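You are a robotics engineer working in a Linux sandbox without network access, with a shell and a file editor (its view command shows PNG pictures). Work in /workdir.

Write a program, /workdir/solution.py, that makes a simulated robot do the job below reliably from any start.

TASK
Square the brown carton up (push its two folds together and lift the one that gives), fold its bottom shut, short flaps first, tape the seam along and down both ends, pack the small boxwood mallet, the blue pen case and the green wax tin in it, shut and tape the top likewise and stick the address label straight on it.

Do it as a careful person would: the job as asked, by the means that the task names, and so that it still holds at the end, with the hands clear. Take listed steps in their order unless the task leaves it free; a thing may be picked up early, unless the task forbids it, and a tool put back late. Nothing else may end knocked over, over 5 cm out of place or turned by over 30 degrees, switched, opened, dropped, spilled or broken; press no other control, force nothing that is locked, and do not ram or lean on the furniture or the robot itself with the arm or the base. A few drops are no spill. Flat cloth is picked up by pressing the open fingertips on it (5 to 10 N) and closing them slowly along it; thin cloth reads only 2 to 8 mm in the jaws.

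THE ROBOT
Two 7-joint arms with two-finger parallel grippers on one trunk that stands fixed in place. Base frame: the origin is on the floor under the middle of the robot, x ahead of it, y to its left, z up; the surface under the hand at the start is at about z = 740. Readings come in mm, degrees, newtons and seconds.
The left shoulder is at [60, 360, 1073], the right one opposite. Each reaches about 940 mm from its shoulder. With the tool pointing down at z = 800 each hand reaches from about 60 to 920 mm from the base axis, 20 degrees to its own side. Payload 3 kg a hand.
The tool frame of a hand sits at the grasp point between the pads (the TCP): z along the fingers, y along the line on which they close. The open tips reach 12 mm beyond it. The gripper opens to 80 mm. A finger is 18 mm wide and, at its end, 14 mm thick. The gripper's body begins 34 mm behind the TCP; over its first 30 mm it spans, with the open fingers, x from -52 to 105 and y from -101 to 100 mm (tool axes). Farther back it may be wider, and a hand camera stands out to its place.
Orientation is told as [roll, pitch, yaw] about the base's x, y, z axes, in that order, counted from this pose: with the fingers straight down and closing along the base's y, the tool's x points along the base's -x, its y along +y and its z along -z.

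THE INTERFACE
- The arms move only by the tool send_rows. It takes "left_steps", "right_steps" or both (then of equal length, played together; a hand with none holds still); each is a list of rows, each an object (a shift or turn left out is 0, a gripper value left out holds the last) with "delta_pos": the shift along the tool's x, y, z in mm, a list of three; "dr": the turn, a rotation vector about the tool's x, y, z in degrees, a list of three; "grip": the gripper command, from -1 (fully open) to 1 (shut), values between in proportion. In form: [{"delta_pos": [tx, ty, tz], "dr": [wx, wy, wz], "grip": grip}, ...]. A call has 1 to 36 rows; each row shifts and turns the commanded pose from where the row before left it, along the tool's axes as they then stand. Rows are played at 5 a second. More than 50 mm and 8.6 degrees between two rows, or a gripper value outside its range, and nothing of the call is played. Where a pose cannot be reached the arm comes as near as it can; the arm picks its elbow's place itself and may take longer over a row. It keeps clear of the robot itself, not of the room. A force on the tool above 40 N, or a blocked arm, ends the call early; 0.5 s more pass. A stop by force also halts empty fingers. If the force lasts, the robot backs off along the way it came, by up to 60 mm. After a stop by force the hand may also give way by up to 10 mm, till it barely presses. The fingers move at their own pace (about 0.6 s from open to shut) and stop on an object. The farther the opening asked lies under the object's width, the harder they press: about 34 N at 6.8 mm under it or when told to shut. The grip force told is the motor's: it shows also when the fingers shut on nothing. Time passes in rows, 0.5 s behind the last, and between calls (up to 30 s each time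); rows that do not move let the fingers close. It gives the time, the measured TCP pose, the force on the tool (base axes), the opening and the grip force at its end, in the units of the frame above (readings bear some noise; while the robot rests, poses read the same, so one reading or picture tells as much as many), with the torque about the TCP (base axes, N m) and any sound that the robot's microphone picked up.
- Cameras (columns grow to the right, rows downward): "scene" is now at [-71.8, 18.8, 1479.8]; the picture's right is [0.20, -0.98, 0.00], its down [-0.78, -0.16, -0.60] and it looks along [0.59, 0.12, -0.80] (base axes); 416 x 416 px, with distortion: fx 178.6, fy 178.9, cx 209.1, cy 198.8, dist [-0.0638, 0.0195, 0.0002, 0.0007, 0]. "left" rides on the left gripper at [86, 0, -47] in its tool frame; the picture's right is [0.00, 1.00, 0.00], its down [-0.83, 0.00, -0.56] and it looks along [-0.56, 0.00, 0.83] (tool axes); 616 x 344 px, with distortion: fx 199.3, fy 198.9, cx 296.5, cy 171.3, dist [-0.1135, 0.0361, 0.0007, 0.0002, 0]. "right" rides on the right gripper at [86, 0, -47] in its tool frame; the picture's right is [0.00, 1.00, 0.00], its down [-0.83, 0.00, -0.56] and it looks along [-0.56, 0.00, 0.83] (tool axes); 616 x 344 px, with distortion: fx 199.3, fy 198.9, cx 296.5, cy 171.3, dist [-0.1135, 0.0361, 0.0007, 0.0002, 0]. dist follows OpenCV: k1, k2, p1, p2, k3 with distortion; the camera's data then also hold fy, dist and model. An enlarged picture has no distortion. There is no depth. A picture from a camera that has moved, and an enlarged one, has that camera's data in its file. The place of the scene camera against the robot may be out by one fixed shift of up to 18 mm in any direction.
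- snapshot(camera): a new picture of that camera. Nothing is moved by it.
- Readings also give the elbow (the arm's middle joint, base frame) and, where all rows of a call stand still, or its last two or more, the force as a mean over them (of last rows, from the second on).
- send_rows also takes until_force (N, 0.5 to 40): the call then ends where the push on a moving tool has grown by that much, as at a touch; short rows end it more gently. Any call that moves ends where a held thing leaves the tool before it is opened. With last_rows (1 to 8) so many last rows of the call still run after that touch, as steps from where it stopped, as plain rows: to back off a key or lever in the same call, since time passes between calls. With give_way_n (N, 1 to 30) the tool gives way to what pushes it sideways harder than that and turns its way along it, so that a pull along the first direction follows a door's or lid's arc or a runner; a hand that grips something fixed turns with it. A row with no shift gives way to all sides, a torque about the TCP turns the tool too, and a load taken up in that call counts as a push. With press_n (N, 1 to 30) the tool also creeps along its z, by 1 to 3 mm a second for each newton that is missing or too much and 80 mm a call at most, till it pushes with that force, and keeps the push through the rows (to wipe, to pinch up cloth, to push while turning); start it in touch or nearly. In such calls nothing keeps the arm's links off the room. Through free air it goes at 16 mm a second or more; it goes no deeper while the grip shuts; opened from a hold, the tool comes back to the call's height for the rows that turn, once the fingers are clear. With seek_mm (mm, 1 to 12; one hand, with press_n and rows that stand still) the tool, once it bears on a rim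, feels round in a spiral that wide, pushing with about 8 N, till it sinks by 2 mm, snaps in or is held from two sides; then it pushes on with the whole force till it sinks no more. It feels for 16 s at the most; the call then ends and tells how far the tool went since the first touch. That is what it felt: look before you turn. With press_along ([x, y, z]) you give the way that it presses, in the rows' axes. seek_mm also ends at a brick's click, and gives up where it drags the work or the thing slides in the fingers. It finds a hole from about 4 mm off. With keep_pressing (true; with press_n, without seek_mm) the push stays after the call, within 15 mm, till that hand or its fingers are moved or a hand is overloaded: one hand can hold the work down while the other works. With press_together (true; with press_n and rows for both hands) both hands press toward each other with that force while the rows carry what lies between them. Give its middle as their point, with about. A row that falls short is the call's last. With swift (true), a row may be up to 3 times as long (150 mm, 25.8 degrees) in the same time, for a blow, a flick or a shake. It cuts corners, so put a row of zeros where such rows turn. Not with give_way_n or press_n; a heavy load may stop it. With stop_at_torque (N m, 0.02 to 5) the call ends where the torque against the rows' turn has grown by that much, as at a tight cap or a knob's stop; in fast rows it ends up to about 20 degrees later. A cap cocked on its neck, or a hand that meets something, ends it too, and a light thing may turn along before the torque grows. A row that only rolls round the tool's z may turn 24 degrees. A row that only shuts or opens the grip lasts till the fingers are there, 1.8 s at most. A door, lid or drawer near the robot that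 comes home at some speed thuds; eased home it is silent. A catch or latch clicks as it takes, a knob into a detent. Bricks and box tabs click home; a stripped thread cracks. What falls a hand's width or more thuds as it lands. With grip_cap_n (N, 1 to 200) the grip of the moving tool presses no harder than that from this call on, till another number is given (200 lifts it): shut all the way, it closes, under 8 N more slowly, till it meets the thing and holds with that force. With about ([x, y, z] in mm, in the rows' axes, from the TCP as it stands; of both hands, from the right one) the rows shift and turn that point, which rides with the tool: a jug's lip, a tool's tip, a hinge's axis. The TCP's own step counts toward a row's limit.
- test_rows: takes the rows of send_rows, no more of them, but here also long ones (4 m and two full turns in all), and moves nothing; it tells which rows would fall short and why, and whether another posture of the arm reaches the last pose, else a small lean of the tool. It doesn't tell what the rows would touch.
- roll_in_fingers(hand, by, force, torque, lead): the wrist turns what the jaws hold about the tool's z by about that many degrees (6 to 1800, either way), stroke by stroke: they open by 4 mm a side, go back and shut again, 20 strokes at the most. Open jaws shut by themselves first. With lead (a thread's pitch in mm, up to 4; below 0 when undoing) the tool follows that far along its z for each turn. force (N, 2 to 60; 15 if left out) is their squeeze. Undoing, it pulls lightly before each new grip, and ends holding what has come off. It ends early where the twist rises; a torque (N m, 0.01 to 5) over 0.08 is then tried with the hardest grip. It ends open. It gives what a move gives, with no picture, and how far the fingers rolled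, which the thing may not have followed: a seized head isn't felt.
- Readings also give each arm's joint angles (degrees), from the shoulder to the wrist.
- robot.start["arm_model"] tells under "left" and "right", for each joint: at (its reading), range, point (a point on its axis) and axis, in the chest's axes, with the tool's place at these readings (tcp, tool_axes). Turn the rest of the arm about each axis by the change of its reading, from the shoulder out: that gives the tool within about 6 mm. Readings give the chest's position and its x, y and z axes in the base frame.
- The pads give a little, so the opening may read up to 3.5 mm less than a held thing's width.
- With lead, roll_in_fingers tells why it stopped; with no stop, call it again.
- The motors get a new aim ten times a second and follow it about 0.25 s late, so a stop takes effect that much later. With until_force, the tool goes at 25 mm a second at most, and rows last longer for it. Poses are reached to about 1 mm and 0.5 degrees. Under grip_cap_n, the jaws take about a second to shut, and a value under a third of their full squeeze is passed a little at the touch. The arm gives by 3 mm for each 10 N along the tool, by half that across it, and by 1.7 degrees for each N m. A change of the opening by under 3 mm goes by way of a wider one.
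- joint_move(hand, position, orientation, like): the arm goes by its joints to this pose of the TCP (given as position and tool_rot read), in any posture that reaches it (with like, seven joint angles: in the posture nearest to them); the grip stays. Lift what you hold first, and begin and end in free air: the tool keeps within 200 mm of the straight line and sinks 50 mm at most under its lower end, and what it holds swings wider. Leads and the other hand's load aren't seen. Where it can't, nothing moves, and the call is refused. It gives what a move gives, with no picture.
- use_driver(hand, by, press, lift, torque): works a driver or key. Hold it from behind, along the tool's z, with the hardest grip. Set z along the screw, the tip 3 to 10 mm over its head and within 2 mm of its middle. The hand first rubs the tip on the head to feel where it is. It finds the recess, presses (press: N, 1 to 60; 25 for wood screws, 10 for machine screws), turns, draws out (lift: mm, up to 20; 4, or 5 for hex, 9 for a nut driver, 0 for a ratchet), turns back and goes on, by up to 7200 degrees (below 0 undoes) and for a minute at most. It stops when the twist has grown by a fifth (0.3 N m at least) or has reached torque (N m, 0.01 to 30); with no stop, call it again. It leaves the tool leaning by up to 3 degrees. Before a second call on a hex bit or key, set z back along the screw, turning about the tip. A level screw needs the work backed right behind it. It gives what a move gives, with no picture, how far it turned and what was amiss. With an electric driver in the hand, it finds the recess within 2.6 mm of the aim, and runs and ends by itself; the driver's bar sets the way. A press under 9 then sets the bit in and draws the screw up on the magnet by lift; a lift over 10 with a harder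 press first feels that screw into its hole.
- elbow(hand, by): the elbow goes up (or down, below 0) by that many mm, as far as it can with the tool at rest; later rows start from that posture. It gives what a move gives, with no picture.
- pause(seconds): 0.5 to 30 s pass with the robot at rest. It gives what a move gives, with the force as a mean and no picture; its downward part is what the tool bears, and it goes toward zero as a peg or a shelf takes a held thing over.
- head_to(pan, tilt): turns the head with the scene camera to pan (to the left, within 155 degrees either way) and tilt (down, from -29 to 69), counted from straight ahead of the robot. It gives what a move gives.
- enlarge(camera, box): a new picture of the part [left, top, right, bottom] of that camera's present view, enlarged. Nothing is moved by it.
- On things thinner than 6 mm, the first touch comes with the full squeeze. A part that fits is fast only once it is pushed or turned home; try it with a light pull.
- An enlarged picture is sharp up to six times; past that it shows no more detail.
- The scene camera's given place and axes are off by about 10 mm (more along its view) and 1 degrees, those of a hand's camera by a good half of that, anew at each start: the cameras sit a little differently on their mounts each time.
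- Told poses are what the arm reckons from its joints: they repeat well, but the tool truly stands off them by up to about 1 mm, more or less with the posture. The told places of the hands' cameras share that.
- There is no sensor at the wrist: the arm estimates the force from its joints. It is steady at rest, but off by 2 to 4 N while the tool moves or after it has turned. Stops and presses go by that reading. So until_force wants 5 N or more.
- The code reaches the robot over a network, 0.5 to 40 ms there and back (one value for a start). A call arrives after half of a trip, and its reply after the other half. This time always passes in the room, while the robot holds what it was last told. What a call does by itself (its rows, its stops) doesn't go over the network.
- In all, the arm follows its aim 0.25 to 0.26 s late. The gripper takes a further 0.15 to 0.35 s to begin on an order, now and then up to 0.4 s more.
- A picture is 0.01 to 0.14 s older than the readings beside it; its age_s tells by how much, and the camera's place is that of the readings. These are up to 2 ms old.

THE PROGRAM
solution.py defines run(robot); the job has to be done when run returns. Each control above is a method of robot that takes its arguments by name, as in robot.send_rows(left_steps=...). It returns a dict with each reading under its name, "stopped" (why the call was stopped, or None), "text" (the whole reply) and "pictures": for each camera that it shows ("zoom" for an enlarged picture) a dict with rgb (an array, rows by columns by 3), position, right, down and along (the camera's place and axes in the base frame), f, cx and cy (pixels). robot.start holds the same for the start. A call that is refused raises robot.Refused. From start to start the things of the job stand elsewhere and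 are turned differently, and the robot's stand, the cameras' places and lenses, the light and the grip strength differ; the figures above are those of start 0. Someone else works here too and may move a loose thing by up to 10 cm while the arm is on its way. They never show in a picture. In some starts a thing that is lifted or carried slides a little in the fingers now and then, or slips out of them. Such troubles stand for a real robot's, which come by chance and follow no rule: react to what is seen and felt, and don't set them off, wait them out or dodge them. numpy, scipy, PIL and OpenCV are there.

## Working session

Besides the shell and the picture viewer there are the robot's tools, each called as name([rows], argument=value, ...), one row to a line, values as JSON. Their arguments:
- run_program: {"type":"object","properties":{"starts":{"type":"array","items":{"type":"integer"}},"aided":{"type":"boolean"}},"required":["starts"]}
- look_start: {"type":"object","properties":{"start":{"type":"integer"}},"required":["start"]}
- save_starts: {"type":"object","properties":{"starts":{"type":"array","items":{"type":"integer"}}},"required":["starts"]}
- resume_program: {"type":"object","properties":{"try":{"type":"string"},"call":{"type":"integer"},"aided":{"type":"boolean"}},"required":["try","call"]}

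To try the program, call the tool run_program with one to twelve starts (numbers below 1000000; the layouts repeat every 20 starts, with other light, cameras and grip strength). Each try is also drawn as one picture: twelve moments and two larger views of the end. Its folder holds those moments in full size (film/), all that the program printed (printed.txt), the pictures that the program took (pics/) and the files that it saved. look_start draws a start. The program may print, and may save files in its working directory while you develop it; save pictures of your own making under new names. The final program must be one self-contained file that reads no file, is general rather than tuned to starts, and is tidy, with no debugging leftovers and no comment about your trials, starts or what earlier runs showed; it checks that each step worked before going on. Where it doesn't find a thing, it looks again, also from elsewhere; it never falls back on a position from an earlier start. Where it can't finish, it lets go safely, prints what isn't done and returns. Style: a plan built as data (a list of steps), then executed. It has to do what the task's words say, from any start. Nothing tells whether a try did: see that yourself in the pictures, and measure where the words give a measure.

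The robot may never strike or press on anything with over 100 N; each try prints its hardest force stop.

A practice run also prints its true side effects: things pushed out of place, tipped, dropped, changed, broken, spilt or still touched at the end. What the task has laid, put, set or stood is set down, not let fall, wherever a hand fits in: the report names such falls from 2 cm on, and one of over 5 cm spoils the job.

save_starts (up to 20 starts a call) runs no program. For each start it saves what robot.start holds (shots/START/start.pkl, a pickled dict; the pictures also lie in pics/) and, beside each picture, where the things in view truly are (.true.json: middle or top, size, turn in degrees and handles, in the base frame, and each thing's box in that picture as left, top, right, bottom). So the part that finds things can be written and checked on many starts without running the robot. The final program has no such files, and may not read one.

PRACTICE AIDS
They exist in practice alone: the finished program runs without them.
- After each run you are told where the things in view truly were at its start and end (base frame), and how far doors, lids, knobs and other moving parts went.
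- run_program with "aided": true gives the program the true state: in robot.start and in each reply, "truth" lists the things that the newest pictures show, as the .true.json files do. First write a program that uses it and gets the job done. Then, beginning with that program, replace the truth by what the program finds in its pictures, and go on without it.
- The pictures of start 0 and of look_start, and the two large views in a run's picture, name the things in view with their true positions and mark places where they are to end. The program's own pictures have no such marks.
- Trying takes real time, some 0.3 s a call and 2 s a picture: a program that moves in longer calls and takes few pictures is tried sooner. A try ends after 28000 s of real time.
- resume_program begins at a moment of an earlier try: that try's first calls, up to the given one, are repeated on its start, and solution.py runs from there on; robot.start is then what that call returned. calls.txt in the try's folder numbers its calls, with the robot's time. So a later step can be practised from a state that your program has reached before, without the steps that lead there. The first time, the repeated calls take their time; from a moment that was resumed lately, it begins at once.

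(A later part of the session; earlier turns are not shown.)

```bash
cd /workdir; cat src/b2_see.py src/d_pack.py src/e_label.py
```

```text
# ---------------------------------------------------------------- seeing

def cuboid(xs, ys, zs):
    return np.array([(x, y, z) for x in xs for y in ys for z in zs], float)


def rings(axis, centre, *sections):
    """Circles round an axis; a section is (way along the axis, radius)."""
    spokes = np.array([rot(axis, angle) @ Y for angle in range(0, 360, 12)])
    return np.vstack([vec(*centre) + way * axis + radius * spokes for way, radius in sections])


def on_leaflet(*points):
    return np.array([(up * sin(LEAFLET_LEAN), y, up * cos(LEAFLET_LEAN)) for y, up in points])


# Hues are log(red / green) and log(blue / green), less those of the table.
HUES = {"card": (0.18, -0.24), "tape": (0.35, -0.62), "yellow": (0.17, -0.82), "green": (-0.39, -0.29),
        "navy": (-0.29, 0.49), "blue": (-0.40, 0.43)}

# How a thing looks: its colour, the turn after which it looks alike, the point that shows
# in the middle of its patch of colour, and its convex parts.
Look = namedtuple("Look", "colour period middle parts")
LOOKS = {
    "gun": Look("blue", 360, (36, 11, 55), [rings(Z, (36, 10.5, 0), (55, 38)), cuboid((-151.5, -23), (-26, -8), (14, 44))]),
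    "feeder": Look("label", 180, (5, 0, 75), [cuboid((-57.5, 57.5), (-38, 38), (75.3,))]),
    "leaflet": Look("taped card", 360, on_leaflet((102, 53))[0],
                    [on_leaflet((117, 91), (55, 67), (55, 40), (86, 16), (149, 40), (149, 67)),
                     on_leaflet((-52, 15), (-52, 83), (-147, 83), (-147, 15)),
                     on_leaflet((178, 249), (126, 230), (126, 193), (178, 213))]),
    "pen case": Look("navy", 180, (0, 0, 12), [cuboid((-74.5, 74.5), (-19.5, 19.5), (0, 24))]),
    "tin": Look("green", 1, (0, 0, 12), [rings(Z, (0, 0, 0), (0, 26.5), (24, 27.5))]),
    "mallet": Look("yellow", 360, (-20, 0, 25),
                   [rings(X, (0, 0, 26.5), (-97, 22), (-90, 26.8), (-19, 24.8), (-8.5, 20)),
                    rings(X, (0, 0, 23.5), (-10, 11), (80, 13)), rings(X, (0, 0, 22), (78, 13), (89, 14.7), (95.5, 11))]),
    "flat carton": Look("card", 180, (0, 0, 7),
                        [np.vstack([cuboid((-137, 141), (-203.5,), (8,)), cuboid((-137, 133), (203,), (0, 7))])]),
}

# The dark parts of an open hand, in its tool frame: both pads and the camera.
HAND_MARKS = [cuboid((-9.5, 9.5), (40, 49), (-4.6, 9.9)), cuboid((-9.5, 9.5), (-49, -40), (-4.6, 9.9)),
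              vec(92.3, 0, -65.5) + cuboid(*[(-12, 12)] * 3) @ rot(Y, 34)]


def drawn(parts, shape):
    """The pixels that convex parts cover."""
    canvas = np.zeros(shape, np.uint8)
    for part in parts:
        cv2.fillConvexPoly(canvas, cv2.convexHull(np.round(16 * part).astype(np.int32)), 1, shift=4)
    return canvas


def sample(image, pixels):
    return ndimage.map_coordinates(image, np.moveaxis(pixels, -1, 0)[::-1], order=1, mode="nearest", output=float)


def outline_of(parts, shape):
    """Points along the outline of convex parts, as weights of the parts' corners, and the normals there."""
    corners, weights, normals, first = np.vstack(parts), [], [], 0
    for part in parts:
        hull = first + cv2.convexHull(part.astype(np.float32), returnPoints=False).ravel()
        first += len(part)
        for a, b in zip(hull, np.roll(hull, -1)):
            side = corners[b] - corners[a]
            count = 1 + int(np.linalg.norm(side) / 4)
            weights.append(np.zeros((count, len(corners))))
            weights[-1][:, b] = (np.arange(count) + 0.5) / count
            weights[-1][:, a] = 1 - weights[-1][:, b]
            normals += [unit((side[1], -side[0]))] * count
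    weights, normals = np.vstack(weights), np.array(normals)
    outer = sample(drawn(parts, shape), weights @ corners + 2.5 * normals) < 0.5
    return weights[outer], normals[outer]


class View:
    """A picture with its camera's data; error is the camera's turn and shift against what is told."""

    def __init__(self, picture, error, table_colour=(1, 1, 1)):
        self.picture, self.shape = picture, picture["rgb"].shape[:2]
        self.with_error(error)
        self.f, self.centre = vec(picture["f"], picture.get("fy", picture["f"])), vec(picture["cx"], picture["cy"]) - 0.5
        self.rgb = cv2.GaussianBlur(picture["rgb"].astype(np.float32), (0, 0), 0.7) + 4
        logs = np.log(self.rgb / table_colour)
        self.light, self.hue = logs[..., 1], logs[..., ::2] - logs[..., 1:2]

    def with_error(self, error):
        self.position = vec(*self.picture["position"]) + error[3:]
        self.axes = Rotation.from_rotvec(error[:3], degrees=True).apply([self.picture[k] for k in ("right", "down", "along")])
        return self

    def stretch(self, flat):
        (k1, k2), r2 = self.picture.get("dist", (0, 0))[:2], np.minimum(np.sum(flat ** 2, axis=-1, keepdims=True), 3.5)
        return 1 + k1 * r2 + k2 * r2 ** 2

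    def pixels(self, points):
        local = (points - self.position) @ self.axes.T
        flat = local[..., :2] / np.maximum(local[..., 2:], 10)
        return self.centre + self.f * flat * self.stretch(flat)

    def point(self, pixel, height):
        flat = seen = (pixel - self.centre) / self.f
        for _ in range(4):
            flat = seen / self.stretch(flat)
        ray = np.r_[flat, 1] @ self.axes
        return self.position + ray * (TABLE + height - self.position[2]) / ray[2]

    def mask(self, colour):
        """How much each pixel has that colour, from 0 to 1."""
        if colour in HUES:
            off = np.linalg.norm(self.hue - HUES[colour], axis=-1) / np.linalg.norm(HUES[colour])
            return np.clip(1.5 - (4 if colour in ("tape", "yellow") else 2) * off, 0, 1)
        if colour == "taped card":
            along, across = np.moveaxis(self.hue @ rot(Z, heading(HUES["card"]) - 3)[:2, :2], -1, 0)
            return np.clip((along - 1.5 * np.abs(across)) / 0.14 - 0.5, 0, 1)
        grey = np.clip(3 - 8 * np.linalg.norm(self.hue, axis=-1), 0, 1)
        dark = np.clip(0.5 - (self.light + 0.6) / 0.4, 0, 1)
        if colour == "label":
            solid = np.uint8(ndimage.grey_opening(grey * dark, 2) > 0.5)
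            hulls = map(cv2.convexHull, cv2.findContours(solid, cv2.RETR_EXTERNAL, cv2.CHAIN_APPROX_SIMPLE)[0])
            return (1 - dark) * drawn([hull for hull in hulls if np.ptp(hull, axis=0).max() < 0.25 * self.f[0]], self.shape)
        return grey * (dark if colour == "dark" else 1 - dark)

    def edges(self, mask, points, normals, reach):
        """How far along its normal from each point the mask ends in a sharp edge; nan where it does not."""
        steps = np.arange(-reach, reach + 0.1, 0.25)

        def fall(image, way):
            inner, outer = (sample(image, points[:, None] + (steps[:, None] + w) * normals[:, None]) for w in (-way, way))
            return inner - outer

        ends = (fall(mask, 3) + fall(mask, 4.5)) / 2
        sharp = np.linalg.norm([fall(self.rgb[..., k], 0.8) for k in range(3)], axis=0)
        rating = sharp * np.clip(4 * ends - 1.2, 0, 1) * (1 - 0.3 * np.abs(steps) / max(reach, 8))
        return np.where(rating.max(axis=1) > 6, steps[rating.argmax(axis=1)], np.nan)

    def fit_outline(self, colour, model, values, reaches=(16, 10, 6, 4, 4)):
        """Changes values till the outline of the parts model(values) lies on the edges of that colour.

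        Returns them and the share of the outline that does.
        """
        values, mask = vec(*values), self.mask(colour)
        for reach in reaches:
            weights, normals = outline_of([self.pixels(part) for part in model(values)], self.shape)
            points, *moved = (weights @ self.pixels(np.vstack(model(values + change))) for change in (0, *np.eye(len(values))))
            ways = self.edges(mask, points, normals, reach)
            seen = np.isfinite(ways)
            if seen.sum() < 10:
                return values, 0.0
            slopes = np.sum((moved - points) * normals, axis=-1).T
            fit = optimize.least_squares(lambda change: np.r_[slopes[seen] @ change - ways[seen], 0.2 * change],
                                         np.zeros(len(values)), loss="cauchy", f_scale=reach / 3)
            values = values + fit.x
        return values, np.sum(np.abs(fit.fun[:seen.sum()]) < 3) / len(seen)

    def fit(self, look, guess):
        """The Place near guess where a thing of that look stands, and the share of its outline that is seen."""
        (x, y, yaw), share = self.fit_outline(look.colour, lambda v: [Place(*v).at(part) for part in look.parts],
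                                              (guess.x, guess.y, guess.yaw))
        return Place(x, y, wrap(yaw, look.period)), share

    def best_shift(self, colour, parts):
        """The shift in pixels that lays the parts best on a patch of that colour."""
        inside = drawn([self.pixels(part) for part in parts], self.shape)
        match = signal.correlate(self.mask(colour), 2.0 * inside - cv2.dilate(inside, np.ones((11, 11))), "same")
        return np.unravel_index(match.argmax(), match.shape)[::-1] - vec(*self.shape[::-1]) // 2

    def find(self, look, place):
        """As fit, for a thing that may have been shifted from place."""
        middle = place.at(look.middle)
        pixel = self.pixels(middle) + self.best_shift(look.colour, [place.at(part) for part in look.parts])
        shifted = Place(*(place.p + self.point(pixel, look.middle[2]) - middle)[:2], place.yaw)
        return max((self.fit(look, guess) for guess in (place, shifted)), key=lambda fit: fit[1])

    def candidates(self, look):
        """Places where a thing of that look may stand, the likeliest first."""
        mask = cv2.morphologyEx(np.uint8(self.mask(look.colour) > 0.5), cv2.MORPH_OPEN, np.ones((3, 3)))
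        _, patches, sizes, middles = cv2.connectedComponentsWithStats(cv2.morphologyEx(mask, cv2.MORPH_CLOSE, np.ones((5, 5))))

        def match(place):
            inside = drawn([self.pixels(place.at(part)) for part in look.parts], self.shape)
            around = cv2.dilate(inside, np.ones((7, 7)))
            return np.sum(mask & inside) / (1 + np.sum(mask & around | inside))

        places = []
        for patch in 1 + np.argsort(-sizes[1:, cv2.CC_STAT_AREA])[:12]:
            x, y, _ = self.point(middles[patch], look.middle[2])
            if 150 < x < 1100 and abs(y) < 700:
                places.append(max((Place(x, y, yaw).moved(-look.middle[0], -look.middle[1]) for yaw in range(-180, 180, 10)), key=match))
        return sorted((place for place in places if match(place) > 0.35), key=match, reverse=True)


def colour_of_table(picture, xs, ys):
    view = View(picture, np.zeros(6))
    pixels = view.pixels(lattice(xs, ys, (TABLE, TABLE)))
    colours = np.array([sample(view.rgb[..., k], pixels) for k in range(3)]).T
    return np.median(colours[colours[:, 2] > np.percentile(colours[:, 2], 35)], axis=0)


class HandEye:
    """A hand's camera. Made with the open hand high over the table: the pads show how it sits on its mount."""

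    def __init__(self, arms, hand):
        self.arms, self.hand = arms, hand
        picture, pose = arms.picture(hand), arms.pose(hand)
        self.table_colour = colour_of_table(picture, (420, 650), (SIDE[hand] * 250, SIDE[hand] * 500))
        shift, share = View(picture, np.zeros(6), self.table_colour).fit_outline(
            "dark", lambda shift: [pose.p + (pad - shift) @ pose.R.T for pad in HAND_MARKS[:2]], np.zeros(3), (20, 16, 10, 6, 4))
        self.shift = shift * (share > 0.4)

    def look(self, points=None):
        return View(self.arms.picture(self.hand), np.r_[0, 0, 0, self.arms.pose(self.hand).R @ self.shift], self.table_colour)


class Eye:
    """Takes enlarged views with the scene camera and finds things in them."""

    def __init__(self, arms):
        self.arms, self.error, self.wide = arms, np.zeros(6), arms.picture("scene")
        self.table_colour = colour_of_table(self.wide, (420, 820), (-480, 480))

    def look(self, points, margin=40):
        """A view of the points with about margin round them."""
        view = View(self.wide, self.error)
        pixels, size = view.pixels(np.vstack([points + margin * way for way in (X, -X, Y, -Y)])), vec(*view.shape[::-1])
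        sides = np.round(size * np.clip(np.max(np.ptp(pixels, axis=0) / size), 1 / 7, 1))
        corner = np.round(np.clip((pixels.min(axis=0) + pixels.max(axis=0) - sides) / 2, 0, size - sides))
        reply = self.arms.call("enlarge", camera="scene", box=np.r_[corner, corner + sides].astype(int).tolist())
        return View(reply["pictures"]["zoom"], self.error, self.table_colour)

    def overview(self):
        return self.look(cuboid((200, 950), (-520, 570), (TABLE,)), 0)

    def follow(self, look, place):
        """Looks closely where a thing is thought to be; returns its Place and the share of its outline seen."""
        for _ in range(3):
            last, (place, share) = place, self.look(place.at(np.vstack(look.parts))).find(look, place)
            if np.linalg.norm(place.p - last.p) < 25:
                break
        return place, share

    def spot_hand(self, hand):
        """A view of the open hand, its TCP and the pixel where that shows; None if the hand is not made out."""
        pose = self.arms.pose(hand)
        view = self.look(pose.p, 100)

        def marks(shift):
            return [pose.p + part @ pose.R.T + shift @ view.axes[:2] for part in HAND_MARKS]

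        found = view.best_shift("dark", marks(np.zeros(2)))
        shift, share = view.fit_outline("dark", marks, found * (view.axes[2] @ (pose.p - view.position)) / view.f)
        return (view, pose.p, view.pixels(pose.p + shift @ view.axes[:2])) if share > 0.5 else None

    def adjust(self, spots):
        """Finds the camera's error from spots of the hands. Returns how many of them agree with it."""
        def misses(error):
            return np.array([(view.with_error(error).pixels(point) - pixel) * 800 / view.f for view, point, pixel in spots])

        self.error = optimize.least_squares(lambda error: np.r_[misses(error).ravel(), error / (3, 3, 3, 40, 40, 40)],
                                            self.error, loss="soft_l1", f_scale=0.7).x
        return np.sum(np.linalg.norm(misses(self.error), axis=1) < 1.5)


class Sighting(Place):
    """Where a thing was seen. Just before it is touched, confirm looks whether it is still there."""

    def __init__(self, place, look, eye):
        super().__init__(place.x, place.y, place.yaw)
        self.look, self.eye = look, eye

    def confirm(self):
        if self.eye:
            place, share = self.eye.look(self.at(np.vstack(self.look.parts))).find(self.look, self)
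            log('  confirm', self.look.colour, diff(place, self), '%.2f' % share)  # DEV
            if share > 0.3 and np.linalg.norm(place.p - self.p) > 14:
                raise Failed("it is no longer where it was seen")


def table_corner(view):
    """The table's near left corner, from the steepest rises of light across its two edges."""
    def edge(ways, across, spread):
        light = np.exp(2 * sample(view.light, view.pixels(ways[:, None, None] * across + spread + TABLE * Z)))
        return ways[np.argmax(ndimage.gaussian_filter1d(np.percentile(light, 75, axis=1), 2, order=1))]

    front = edge(np.arange(150, 520, 3), X, np.outer(np.arange(-450, 450, 10), Y))
    return Place(front, edge(np.arange(720, 440, -3), Y, np.outer(front + np.arange(250, 550, 10), X)))


def survey(view, names, known):
    """The Places of those of the named things that the view shows apart from the known things."""
    found = {}
    for name in names:
        look = LOOKS[name]
        fits = [(place, share) for place, share in (view.fit(look, guess) for guess in view.candidates(look)[:4])
                if share > 0.6 and clearance(place.at([look.middle]), {**known, **found}) > 10]
        if fits:
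            found[name] = max(fits, key=lambda fit: fit[1])[0]
    return found


def park(arms, hands=HANDS):
    """Takes the open hands out of the scene camera's way, with their last joints as they are."""
    def parked(hand):
        model, home = arms.model[hand], Pose(vec(420, SIDE[hand] * 350, TABLE + 380), tool_axes(-X), 80)
        return home._replace(R=model.forward(np.r_[model.posture(home)[:6], arms.joints(hand)[6]])[0].R)

    hover(arms, 295, **{hand: parked(hand) for hand in hands})


def calibrate(arms, eye):
    """Shows the scene camera both hands at several places and takes its error from that."""
    spots = []
    for places in (((450, 230, 280), (400, -150, 280)), ((420, 330, 130), (360, -330, 130)),
                   ((420, 130, 130), (400, -150, 130)), ((640, 200, 130), (520, -420, 130))):
        arms.move(*(Pose(vec(x, y, TABLE + z), tool_axes(unit((-x, -y, 0)), -15), 80) for x, y, z in places), dwell=2)
        spots += filter(None, map(eye.spot_hand, HANDS))
        agreeing = eye.adjust(spots) if spots else 0
    if agreeing < 4:
        raise Failed("the scene camera does not make out the hands")


# ---------------------------------------------------------------- packing

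def on_mallet(x, axis_height, roll, lean, gap):
    R = rot(X, roll) @ tool_axes(X, lean)
    return Pose(vec(x, 0, axis_height) - 3.5 * R[:, 2], R, gap)


# holds: poses of the hand in the item's Place to pack it with; more_holds: others that will do to shift it;
# turns: turns of that Place that leave the item alike; laid: the hand in the carton's Place as it lets go. The hand
# fits in only along the carton, so the pen case goes in crosswise with the tin on it, and the mallet beside them.
Item = namedtuple("Item", "widths holds more_holds turns laid")
ITEMS = {
    "pen case": Item((40, 24), [Pose(vec(0, 0, 20), tool_axes(X, -23), 66)],
                     [Pose(vec(x, 0, 20), tool_axes(X, lean), 66) for x in (0, -25, 25) for lean in (-12, 0)], (0, 180),
                     Pose(vec(14, 8, 38), tool_axes(Y, -23))),
    "tin": Item((55,), [Pose(vec(0, 0, 20), tool_axes(X, -5), 80)], [Pose(vec(0, 0, 20), tool_axes(X, -20), 80)],
                range(0, 360, 20), Pose(vec(14, -14, 53), tool_axes(Y, -9))),
    "mallet": Item((51, 23), [on_mallet(-34, 26.5, roll, 0, 70) for roll in (0, 16, -16)],
                   [on_mallet(20, 25, roll, 6, 44) for roll in (0, 22)] + [on_mallet(-34, 27, 12, -12, 70)], (0,),
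                   Pose(vec(-42, 44, 53), rot(X, 24) @ tool_axes(X, -3))),
}


def feel(arms, hand, pose, push, above=4.0, below=10.0):
    """Lowers the hand toward pose step by step till it pushes; returns how far over pose that was."""
    arms.go(hand, pose.plus(above * Z), step=10, dwell=3)
    free = arms.force(hand)[2]
    for height in np.arange(above - 1.5, -below, -1.5):
        arms.go(hand, pose.plus(height * Z), dwell=2)
        if arms.force(hand)[2] - free > push:
            return height
    raise Failed("the fingers meet nothing")


def best_pose(arms, poses, things, room):
    """Of the left hand's poses within reach, the one with most room on the way in; None if there is none."""
    model = arms.model["left"]
    rated = [(min(clearance(hands_at(*(pose.plus(-back * pose.R[:, 2]) for back in (0, 50, 100))), things), 30), pose)
             for pose in poses]
    rated = [(free, model.best_posture(way_in(arms, pose)[1:] + [pose], TWISTS[:3])[0], pose) for free, pose in rated if free >= room]
    rated = [(free + min(margin, 40) / 4, pose) for free, margin, pose in rated if margin > 3]
    return max(rated, key=lambda entry: entry[0])[1] if rated else None


def best_hold(arms, name, things, room):
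    item = ITEMS[name]
    return best_pose(arms, [things[name].moved(yaw=turn)(hold) for hold in item.holds for turn in item.turns], without(things, name), room)


def way_in(arms, hold):
    """Poses along the fingers' line toward hold. The first is far enough from the wall for the hand to turn."""
    top, *rest = (hold.plus(-back * hold.R[:, 2]) for back in (230, 130, 90, 55))
    return [arms.model["left"].within_reach(pose) for pose in (top.plus(min(0, 375 - top.p[1]) * Y), *rest)]


def whole_way(arms, place, pose, goal):
    """In to pose, along with the item from place to goal, and out again."""
    over = [place.toward(goal, share)(place.inside(pose)) for share in (0, 0.5, 1)]
    return way_in(arms, pose) + over + way_in(arms, over[-1])[:0:-1]


def come_to(arms, place, pose, goal):
    hover(arms, 260, left=way_in(arms, pose)[0])
    arms.set_elbow("left", whole_way(arms, place, pose, goal))
    arms.go("left", way_in(arms, pose))
    place.confirm()


def take(arms, name, place, hold, goal):
    come_to(arms, place, hold, goal)
    arms.go("left", hold, step=10)
    arms.grasp("left", *ITEMS[name].widths)
    arms.go("left", way_in(arms, hold.with_gap(0))[-1], step=8)


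def set_down(arms, hold):
    held = hold.with_gap(0)
    arms.go("left", [way_in(arms, held)[-1], held.plus(10 * Z)], step=15)
    arms.try_move(held, step=4, until_force=10)
    arms.grip("left", hold.gap)
    arms.go("left", way_in(arms, hold)[::-1])


def carry(arms, name, place, hold, goal):
    take(arms, name, place, hold, goal)
    set_down(arms, goal(place.inside(hold)))


def carry_high(arms, name, place, hold, goal):
    take(arms, name, place, hold, goal)
    arms.go("left", [way_in(arms, pose.with_gap(0))[1] for pose in (hold, goal(place.inside(hold)))], step=20)
    set_down(arms, goal(place.inside(hold)))


def drag(arms, name, place, touch, goal):
    """Presses the fingertips on an item at touch and slides it to goal."""
    come_to(arms, place, touch, goal)
    feel(arms, "left", touch, 9)
    pressed = place.inside(arms.aim["left"])
    arms.go("left", [place.toward(goal, share)(pressed) for share in sweep(0, 1, 0.1)], step=8, turn=3)
    arms.go("left", way_in(arms, arms.aim["left"])[::-1])


def lay_in(arms, name, box):
    item = ITEMS[name]
    laid = box(item.laid)
    hover(arms, 240, left=laid)
    arms.set_elbow("left", [laid.plus(100 * Z), laid], (45, 35, 55))
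    box.confirm()
    arms.go("left", laid.plus(90 * Z), step=20)
    arms.go("left", laid.plus(40 * Z), step=10)
    arms.go("left", laid.plus(20 * Z), step=5)
    arms.try_move(laid, step=3, until_force=7)
    arms.check_hold("left", *item.widths)
    arms.grip("left", arms.gap("left") + 13)
    arms.shift("left", 30 * Z, step=10)
    arms.shift("left", 200 * Z)
    peek(arms, "left", "laid " + name)  # DEV


def put_back(arms, hold):
    way = way_in(arms, hold.with_gap(0))
    hover(arms, 240, left=way[0])
    arms.go("left", way)
    set_down(arms, hold)


# ---------------------------------------------------------------- the label

TOP = RIM_UPRIGHT + CARD / 2
LABEL_LENGTH = 114.0
STUCK_LABEL = Look("white", 180, (0, 0, TOP), [cuboid((-57, 57), (-38, 38), (TOP,))])
LABEL_END, LABEL_SIDE = 57.0, 43.5   # where its far end is laid in the carton's Place: on the left flap


def pinching_label(x, y, z, grasp, pitch=35, gap=None):
    """One finger over the label and one under it; grasp tells the camera's side and the wrist's lean."""
    side, lean = grasp
    return Pose(vec(x, y, z), rot(Y, pitch - 90) @ tool_axes(side * Y, side * lean), gap)


def take_label(arms, feeder, box):
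    """Peels the label off by its free end; returns the grasp."""
    def way(grasp):
        picking = [feeder(pinching_label(x, 0, z, grasp, gap=36)) for x, z in ((-80, 220), (-80, 130), (-80, 84), (-52, 84))]
        laying = box(pinching_label(LABEL_END - 76, LABEL_SIDE, TOP + 130, grasp))
        return picking + [picking[0].toward(laying, share) for share in sweep(0, 1, 0.1)] + [laying.plus(-100 * Z)]

    rated = {(side, lean): arms.model["left"].best_posture(way((side, lean)), rolls=ROLLS) for lean in (-30, -43) for side in (1, -1)}
    grasp = max(rated, key=lambda key: min(rated[key][0], 12))
    above, over, before, pinch = way(grasp)[:4]
    if not arms.swing("left", above, rated[grasp][1]):
        raise Failed("the left hand cannot come at the label")
    arms.go("left", [above, over], step=25)
    feeder.confirm()
    arms.go("left", before, step=20)
    arms.go("left", [pinch] + [pinch.with_gap(gap) for gap in (24, 12, 0)], step=6, dwell=3)
    arms.holding.add("left")
    arms.go("left", [feeder(pinching_label(x, 0, z, grasp)) for x, z in ((-57, 97), (-57, 120), (-60, 160))], step=6)
    arms.go("left", above.plus(20 * Z).with_gap(0), step=20)
    return grasp


def on_label(box, x, z, gap=24, lean=26):
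    R = tool_axes(X, lean)
    return box(Pose(vec(LABEL_END + x, LABEL_SIDE, TOP + z) - R @ vec(9, 0, 12), R, gap))


def lay_label(arms, box, grasp):
    """Lays the label from its far end, has the right hand press that end and draws the fingers off."""
    def at(x, z, pitch, gap=None):
        return box(pinching_label(LABEL_END + x, LABEL_SIDE, TOP + z, grasp, pitch, gap))

    arms.go("left", [at(-79, 135, 35), at(-79, 92, 35)], step=25, turn=5, dwell=3)
    box.confirm()
    arms.go("left", [at(-80, 77, 35), at(-90, 60, 42), at(-98, 43, 52)], step=4)
    hover(arms, 260, right=on_label(box, 30, 40))
    arms.go("right", [on_label(box, 30, 40), on_label(box, -8, 8)])
    arms.go("right", on_label(box, -8, -4), step=4, dwell=3)
    arms.go("left", at(-98, 43, 52, 14), dwell=3)
    arms.go("left", at(-122, 45, 52), step=3)
    arms.go("left", [at(-140, 62, 52), at(-140, 75, 52).plus(60 * Y)])
    arms.go("right", on_label(box, -8, 8), step=6)
    arms.go("right", [on_label(box, 10, 40), on_label(box, 10, 70).plus(-160 * Y)])


def press_label(arms, box):
    hover(arms, TOP + 60, right=on_label(box, -6, 8, 8, 10))
    for gap, places in ((8, sweep(-6, -108, 13)), (44, sweep(-108, -6, 13))):
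        arms.go("right", on_label(box, places[0], 8, gap, 10), dwell=2)
        arms.go("right", [on_label(box, x, z, gap, 10) for x in places for z in (6, 1, -4, -4, -4, 6)])
```

```bash
cd /workdir; cat src/c2_square.py src/f_room.py; cat dev/mk dev/dry dev/sum dev/why dev/resume; ls; ls runs 2>/dev/null | tail -30
```

```text
# ---------------------------------------------------------------- squaring the carton up

# The flat carton's Place: its middle, x away from the bottom flaps. The right fold is the one that gives.
LEFT_FOLD, LONG_WALL, SHORT_WALL, TUBE = 205.0, 240.0, 170.0, 272.0
FLAT_ANGLE, CARRY_ANGLE, SQUARE_ENOUGH, OVERBEND = 2.2, 38.0, 81.0, 135.0


def tube_corners(angle):
    """The corners of the lying carton with its short walls raised by angle."""
    lower = cuboid((-TUBE / 2, TUBE / 2), (LEFT_FOLD + 2, LEFT_FOLD - LONG_WALL - 2), (0,))
    return np.vstack([lower, lower + vec(0, -SHORT_WALL * cos(angle), SHORT_WALL * sin(angle) + CARD)])


def at_left_fold(angle, off=0.0):
    """The left hand backs off as the wall comes up, to keep its body clear of it."""
    up = np.interp(angle, [56, 72], [0, 32])
    back = max(0, *(43 - (height + up) * cos(angle) / sin(angle) for height in (56, 94)))
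    beside = np.interp(angle, [12, 30, 45, 60, 85, 94], [6, 9, 10, 14, 11, 10])
    return Pose(vec(0, LEFT_FOLD + beside + back + off, 15.3 + up), tool_axes(Y), 60)


def at_right_fold(angle, off=0.0):
    """The right fingers lift their fold, which then nests between them and the palm to be pushed over.

    They lean away while they slide down, or the step above the pads would catch on the fold.
    """
    fold = vec(0, LEFT_FOLD - LONG_WALL - SHORT_WALL * cos(angle), 2 + SHORT_WALL * sin(angle))
    tilt = rot(X, -np.interp(angle, [72, 84, 90, 94, 117], [0, -12, -7, 0, 25]))
    normal = rot(X, 90 - angle) @ -Y if angle > 80 else tilt @ -Y
    beside = np.interp(angle, [12, 30], [-3, 2]) + off - min(normal @ tilt @ vec(0, 9, z) for z in (-12, 34))
    palm = min((tilt @ vec(0, y, z))[2] for y, z in ((10, 34), (20, 35), (52, 44)))
    z = np.interp(angle, [8, 20, 84, 91, 97, 108, 115], [41.5, 40.5, 40, 5, 1.5, 0, 1.7]) + (off if angle > 80 else 0) - palm
    y = (beside - normal[2] * z) / normal[1] + np.interp(angle, [97, 135], [0, 10])
    return Pose(fold + vec(0, y, z), tilt @ tool_axes(-Y), 60)


def at_fold(hand, angle, off=0.0):
    return (at_left_fold if hand == "left" else at_right_fold)(angle, off)


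def slide_flat(arms, flat, way):
    """Presses the fingertips of both hands on the flat carton and leads it through the Places of way."""
    def on(hand, place, height):
        R = rot(Y, forward) @ tool_axes(SIDE[hand] * Y, 14)
        return place.moved(yaw=-(way[0].yaw + way[-1].yaw) / 2)(Pose(vec(0, SIDE[hand] * 95, 14 + 0.45 * forward + height), R, 30))

    forward = np.interp(min(flat.x, way[-1].x), [360, 480], [18, 0])   # keeps the wrists bent close to the trunk
    hover(arms, 160, **{hand: on(hand, flat, 0) for hand in HANDS})
    arms.move(*(on(hand, flat, 40) for hand in HANDS))
    flat.confirm()
    heights = {hand: 9 + feel(arms, hand, on(hand, flat, 9), 4) for hand in HANDS}
    arms.move(*([on(hand, place, heights[hand]) for place in way] for hand in HANDS), step=10)
    arms.move(*(on(hand, way[-1], 100) for hand in HANDS))


def squeeze(arms, place):
    """How hard the hands push toward each other across place."""
    return (arms.force("left") - arms.force("right")) @ place.R[:, 1] / 2


def open_flat(arms, flat, angle, lying):
    """Pushes the folds together, lifts the right one from angle and carries the half-open carton to lying."""
    hover(arms, 110 + SHORT_WALL * sin(angle), **{hand: flat(at_fold(hand, angle, 12)) for hand in HANDS})
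    both(arms, flat, lambda hand: [at_fold(hand, angle, 12).plus(20 * Z)], step=25)
    flat.confirm()
    both(arms, flat, lambda hand: [at_fold(hand, angle, 12)], step=7, dwell=3)
    free, press = squeeze(arms, flat), 0.0
    angles = sweep(angle + 2.4, max(angle + 4, CARRY_ANGLE), 1.5)
    both(arms, flat, lambda hand: [at_fold(hand, angle), at_fold(hand, angles[0])], step=2, dwell=2)
    while angle < 6 and press < 15 and squeeze(arms, flat) - free < 24:
        press += 1.5
        both(arms, flat, lambda hand: [at_fold(hand, angles[0], -press)], dwell=2)

    def lifting(hand):
        return [at_fold(hand, a, np.interp(a, [6, 14], [-press, 0])) for a in angles]

    both(arms, flat, lifting, dwell=2)
    if squeeze(arms, flat) - free > 14:
        both(arms, flat, lambda hand: lifting(hand)[::-1] + [at_fold(hand, angle), at_fold(hand, angle, 12)])
        raise Failed("the carton tips up instead of opening")
    arms.move(*([flat.toward(lying, share)(at_fold(hand, angles[-1])) for share in sweep(0, 1, 0.2)] for hand in HANDS), step=8)
    return angles[-1]


def overbend(arms, lying, angle):
    """Raises the walls from angle to well past square, so that they spring back to square."""
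    both(arms, lying, lambda hand: [at_fold(hand, a) for a in (*sweep(angle, 82, 3), *sweep(84, 94, 0.7))], dwell=2)
    arms.go("left", [lying(at_left_fold(94, off)).plus(up * Z) for off, up in ((6, 0), (10, 60), (60, 160), (160, 220))])
    arms.go("right", [lying(at_right_fold(a)) for a in sweep(96, OVERBEND, 1.5)], dwell=2)
    arms.wait(22)
    arms.go("right", [lying(at_right_fold(a, np.interp(a, [100, 135], [7, 0]))) for a in sweep(133, 94, 3)])
    arms.go("right", [lying(at_right_fold(94, 7).plus(vec(0, y, z))) for y, z in ((-20, 5), (-40, 10), (-50, 80))], step=15)


def stood_up(lying):
    return lying.moved(21, LEFT_FOLD - LONG_WALL / 2, 90)


def stand_up(arms, lying, angle, way):
    """Hooks the upper bottom flap, tips the carton on its far end and carries it through the Places of way."""
    height = SHORT_WALL * sin(angle) + 2

    def at(tip, under=0.0, gap=None):
        R = rot(Y, max(tip, 45) - 90) @ tool_axes(-Y)
        flap = vec(TUBE / 2, LEFT_FOLD - LONG_WALL / 2 - SHORT_WALL * cos(angle), 0) + rot(Y, tip) @ vec(10 - TUBE, 0, height)
        drawn_back = vec(np.interp(tip, [45, 90], [0, -202]), 0, np.interp(tip, [45, 55], [0, 10]))
        return lying(Pose(flap + drawn_back - under * R[:, 1], R, gap))

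    before = at(0, 40, 80).plus(vec(-30, 0, -15))
    hover(arms, 260, right=before.plus(-20 * X))
    arms.go("right", before.plus(vec(-20, 0, 20)))
    lying.confirm()
    arms.go("right", [before, before.plus(25 * X)], step=12)
    arms.go("right", [at(a, np.interp(a, [10, 45], [40, 6]), np.interp(a, [10, 45], [80, 12])) for a in sweep(0, 45, 3)])
    arms.go("right", at(45, 0, 0), dwell=3)
    arms.go("right", [at(a) for a in sweep(48, 90, 3)])
    arms.go("right", [box(Pose(vec(0, -SHORT_WALL / 2, TUBE), tool_axes(-X))) for box in way], step=12, turn=5)
    arms.shift("right", -7 * Z, step=3)
    arms.grip("right", 30)
    arms.shift("right", 60 * Z)


# ---------------------------------------------------------------- choosing where to work

def crowding(points, things):
    """The cost of having the points among the things; items can be moved away, the rest cannot."""
    in_the_way = sum(clearance(points, {name: things[name]}) < 8 for name in ITEMS if name in things)
    return 70 * in_the_way + max(0, 22 - clearance(points, without(things, *ITEMS))) ** 2


def cheapest(options, cost, points, things):
    """The option with the least sum of its own cost and the crowding of its points."""
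    best, least = None, np.inf
    for option in sorted(options, key=cost):
        if cost(option) >= least:
            break
        total = cost(option) + crowding(points(option), things)
        if total < least:
            best, least = option, total
    if best is None or clearance(points(best), without(things, *ITEMS)) < -5:
        raise Failed("there is no room for the carton")
    return best


def apart(a, b):
    return np.linalg.norm(a.p - b.p) + 2 * abs(wrap(a.yaw - b.yaw))


def along(way, points):
    return np.vstack([place.at(points) for place in way])


def best_way(points, start, goal, things):
    """Places from start to goal for a thing with those points, by a detour where that keeps it clear."""
    def way(by):
        return [start.toward(by, share) for share in sweep(0, 0.8, 0.2)] + [by.toward(goal, share) for share in sweep(0, 1, 0.2)]

    middle = start.toward(goal, 0.5)
    detours = [Place(middle.x + x, middle.y + y, start.toward(goal, share).yaw)
               for x in range(-60, 61, 20) for y in range(-60, 61, 20) for share in (0, 0.5, 1)]
    return way(cheapest(detours, lambda by: apart(by, middle) / 2, lambda by: along(way(by)[1:], points), things))


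Spots = namedtuple("Spots", "flat lying work packing needed")


def choose_spots(arms, things):
    """Where the carton is to be opened, squared and packed, and the points that this work needs free."""
    start, edge, things = things["flat carton"], things["table"].x, without(things, "flat carton")
    rim, wall = RIM_UPRIGHT, HALF_LENGTH + 2 * ROLLER_RADIUS

    packing = np.vstack([STANDING, lattice((-122, 122), (-175, 175), (88, 88), 20), lattice((-190, 190), (-30, 30), (40, 40), 20),
                         hands_at(on_short_flap(1, rim, 0, 18), holding_gun(wall, rim - 45, 80).with_gap(22),
                                  *(squeezing(hand, 106, 30, False, 25) for hand in HANDS))])
    near_wall = holding_gun(-wall, rim - 47, 41)
    spots = [Place(x, y, yaw) for x in range(470, 640, 10) for y in range(-140, 110, 10) for yaw in (0, 8) if x > edge + 145]
    work = cheapest([spot for spot in spots if arms.model["right"].span(spot(near_wall)) > 272],
                    lambda spot: apart(spot, Place(550, -10)), lambda spot: spot.at(packing), things)

    squaring = np.vstack([lattice((-137, 137), (-40, LEFT_FOLD + 15), (5, 5), 20),
                          vec(0, LEFT_FOLD + 10, 0) + lattice((-137, 137), (0, 0), (0, 170)) @ rot(X, OVERBEND - 90),
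                          vec(TUBE / 2, 0, 0) + lattice((0, 0), (-40, LEFT_FOLD + 20), (0, 175)) @ rot(Y, -45),
                          hands_at(*(at_left_fold(angle) for angle in (40, 56, 64, 72)), at_left_fold(94, 8))])
    lying = cheapest([Place(x, y) for x in range(380, 640, 10) for y in range(-280, 20, 10) if x > edge + 120],
                     lambda spot: apart(spot, Place(490, work.y - 95)) / 2, lambda spot: spot.at(squaring), things)

    opening = np.vstack([FLAT, hands_at(*(at_fold(hand, FLAT_ANGLE, 12) for hand in HANDS))])
    spots = [lying.moved(x, y, yaw) for x in range(-120, 121, 20) for y in range(-30, 171, 10) for yaw in range(-20, 21, 10)]
    holds = {hand: at_fold(hand, FLAT_ANGLE) for hand in HANDS}
    flat = cheapest([spot for spot in spots if spot.x > edge + 120 and min(arms.model[hand].span(spot(holds[hand])) for hand in HANDS) > 318],
                    lambda spot: apart(spot, lying) / 2, lambda spot: spot.at(opening), things)

    needed = [work.at(packing), lying.at(squaring), flat.at(opening), along(best_way(FLAT, start, flat, things)[1:], FLAT),
              along(best_way(STANDING, stood_up(lying), work, things), STANDING)]
    choose_spots.parts=needed  # DEV
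    return Spots(flat, lying, work, needed[0], np.vstack(needed))


def is_ready(arms, name, things, spots, room=7):
    """Whether an item is out of the carton's way and can be seen and taken when its turn comes."""
    then = {**without(things, "flat carton", *list(ITEMS)[:list(ITEMS).index(name)]), "open carton": spots.work}
    points = outline(name, things[name])
    sight = np.vstack([points + share * (HEAD - points) for share in (0, 0.1, 0.2)])
    return (min(clearance(sight, without(then, *ITEMS)), clearance(spots.needed, {name: things[name]})) > room
            and best_hold(arms, name, then, room) is not None)


def plan_shift(arms, name, things, spots, room):
    """How to bring an item to the nearest place where it is ready: carry or drag, the hand's pose and that place."""
    item, place, others = ITEMS[name], things[name], without(things, name)
    holds = item.holds + item.more_holds
    touches = [] if name == "mallet" else [Pose(vec(0, 0, 36), tool_axes(Y), 80 if name == "pen case" else 4)]
    moves = [(x, y, turn) for x in range(-260, 261, 20) for y in range(-260, 401, 20)
             for turn in ((0,) if name == "tin" else range(-30, 31, 15))]
    goals = [place.moved(*move) for move in sorted(moves, key=lambda move: np.linalg.norm(move * vec(1, 1.5, 3)))]
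    ready = [other for other in ITEMS if other in others and is_ready(arms, other, things, spots)]
    least = min(room - 12, clearance(outline(name, place), others) - 1)
    for skill, poses, lift in ((carry, holds, 35), (carry_high, holds, 105), (drag, touches, 0)):
        pose = best_pose(arms, [place.moved(yaw=turn)(pose) for pose in poses for turn in item.turns], others, room - 11)
        for goal in goals if pose else ():
            points, way = outline(name, goal), [place.toward(goal, share) for share in sweep(0.2, 1, 0.2)]
            if (points[:, 0].min() > things["table"].x + 25 and clearance(points, others) > 15
                    and all(clearance(np.vstack([outline(name, at), hand_points(at(place.inside(pose)))]) + lift * Z, others) > least
                            for at in way)
                    and is_ready(arms, name, {**things, name: goal}, spots, room)
                    and all(is_ready(arms, other, {**things, name: goal}, spots) for other in ready)
                    and best_pose(arms, [goal(place.inside(pose))], others, room - 11)
                    and arms.model["left"].best_posture(whole_way(arms, place, pose, goal))[0] > 2):
                return skill, pose, goal
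    return None


def first_shift(arms, names, things, spots):
    """The item to shift first, and how, on the way to having as many of the named ones ready as can be."""
    unready, plans = [name for name in names if not is_ready(arms, name, things, spots)], []
    for order in permutations(reversed(unready)):
        then, shifts, stuck = dict(things), [], 0
        for name in order:
            if not is_ready(arms, name, then, spots):
                shift = plan_shift(arms, name, then, spots, 16) or plan_shift(arms, name, then, spots, 9)
                if shift:
                    shifts.append((name, *shift))
                    then[name] = shift[-1]
                stuck += shift is None
        plans.append((stuck, shifts[0] if shifts else None))
        if not stuck:
            break
    return min(plans, key=lambda plan: plan[0])[1]
#!/bin/bash
cd /workdir
if [ -n "$1" ]; then
cat src/*.py > solution.py
python3 -c "
import pickle;print('ARM_MODEL=',pickle.load(open('shots/0/start.pkl','rb'))['arm_model'])" >> solution.py
cat dev/dbg.py >> solution.py; cat "$@" >> solution.py
else cat src/*.py | grep -v '# DEV$' > solution.py; fi
python3 -m py_compile solution.py
#!/bin/bash
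cd /workdir; OMP_NUM_THREADS=1 python3 dev/dry.py "$@" 2>&1 | cut -c1-${W:-500}
#!/usr/bin/env python3
"""dev/sum RUN [regex] : per start the lines matching regex (default: FAIL and the two before)"""
import sys,glob,re
for d in sorted(glob.glob(f'/workdir/runs/{sys.argv[1]}_start*'),key=lambda d:int(re.findall(r'start(\d+)',d)[0])):
    s=re.findall(r'start(\d+)',d)[0]
    if len(sys.argv)>3 and s not in sys.argv[3:]: continue
    L=[re.sub(r' [a-z][a-z]:-?0\b','',l.rstrip()) for l in open(d+'/log.txt')]
    if len(sys.argv)>2 and sys.argv[2]: out=[l for l in L if re.search(sys.argv[2],l)]
    else: out=[x for i,l in enumerate(L) if l.startswith('FAIL') for x in L[i-1:i+1]] or ['ok '+[l for l in L if l[0].isdigit()][-1].split()[2]]
    for l in out: print(s+':',l.strip()[:230])
#!/usr/bin/env python3
"""dev/why RUN START [n]: joints and messages of the last n motion calls"""
import sys,json,numpy as np
L=[(i+1,json.loads(l)) for i,l in enumerate(open(f'/workdir/runs/{sys.argv[1]}_start{sys.argv[2]}/replies.jsonl'))]
L=[x for x in L if x[1]['call'] not in('snapshot','enlarge') and x[0]<=(int(sys.argv[4]) if len(sys.argv)>4 else 1e9)]
I=lambda v:str(np.round(v).astype(int).tolist()).replace(' ','')
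for i,r in L[-int(sys.argv[3]) if len(sys.argv)>3 else -1:]:
    print(i,r['call'][:5],*[f"{h[0]}{I(r[h+'_position'])}{I(r[h+'_tool_rot'])} q{I(r[h+'_joint angles'])} e{I(r[h+'_elbow'])}" for h in('left','right')],*[k[:5]+' '+str(v)[:160] for k,v in r.items() if 'reach' in k])
#!/usr/bin/env python3
"""dev/resume TRY 'part of step title' ['part of last title'] [extra file]: builds solution.py that goes on from that step; prints the call number"""
import sys,pickle,subprocess,numpy as np
np.set_printoptions(threshold=10**9,legacy='1.25')
d='/workdir/runs/'+sys.argv[1]; S=[]
with open(d+'/state.pkl','rb') as f:
    while True:
        try: S.append(pickle.load(f))
        except EOFError: break
s=[x for x in S if sys.argv[2] in x['title']][0]
import base64,zlib
code=f'''
import base64,zlib
_S=pickle.loads(zlib.decompress(base64.b64decode({base64.b64encode(zlib.compress(pickle.dumps(s)))!r})))
_ji=Job.__init__
def _live(v):
    if isinstance(v,tuple) and v and v[0]=='P': return Place(*v[1:])
    if isinstance(v,tuple) and v and v[0]=='S': return Spots(*map(_live,v[1:]))
    if isinstance(v,dict): return {{k:_live(x) for k,x in v.items()}}
    return v
def ji(self,robot):
    _ji(self,robot); self.arms.n=_S['n']; vars(self).update(_live(_S['state']))
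    arms=self.arms; self.table=Table.__new__(Table); self=self.table; self.arms=arms; vars(self).update(_live(_S['table']))
    self.eye=Eye(self.arms); self.eye.error,self.eye.table_colour=_S['error'],_S['colour']; self.eyes={{'scene':self.eye}}
    for h in HANDS:
        e=self.eyes[h]=HandEye.__new__(HandEye); e.arms,e.hand=self.arms,h; e.shift,e.table_colour=EYES[h]=_S['eyes'][h]
Job.__init__=lambda s,r:(ji(s,r),_S['title'][:4]=='FAIL' and s.let_go())[0]
_t=[p[0] for p in PLAN]
PLAN[:]=PLAN[_t.index(_S['title'].replace('FAIL ','')):[i for i,t in enumerate(_t) if {(sys.argv[3] if len(sys.argv)>3 else '')!r} in t][-1]+1]
'''
open('/tmp/resume.py','w').write(code)
subprocess.run(['/workdir/dev/mk','/tmp/resume.py',*sys.argv[4:]])
print('call',s['n'])
__pycache__
dev
pics
runs
shots
solution.py
src
start0
view
055_start9
056_start0
057_start0
057_start1
057_start2
057_start3
057_start4
057_start5
057_start6
057_start7
057_start8
057_start9
058_start5
059_start0
059_start1
059_start2
059_start3
059_start5
059_start7
059_start8
059_start9
060_start5
061_start5
062_start5
063_start5
064_start5
065_start5
066_start5
067_start5
068_start1
```

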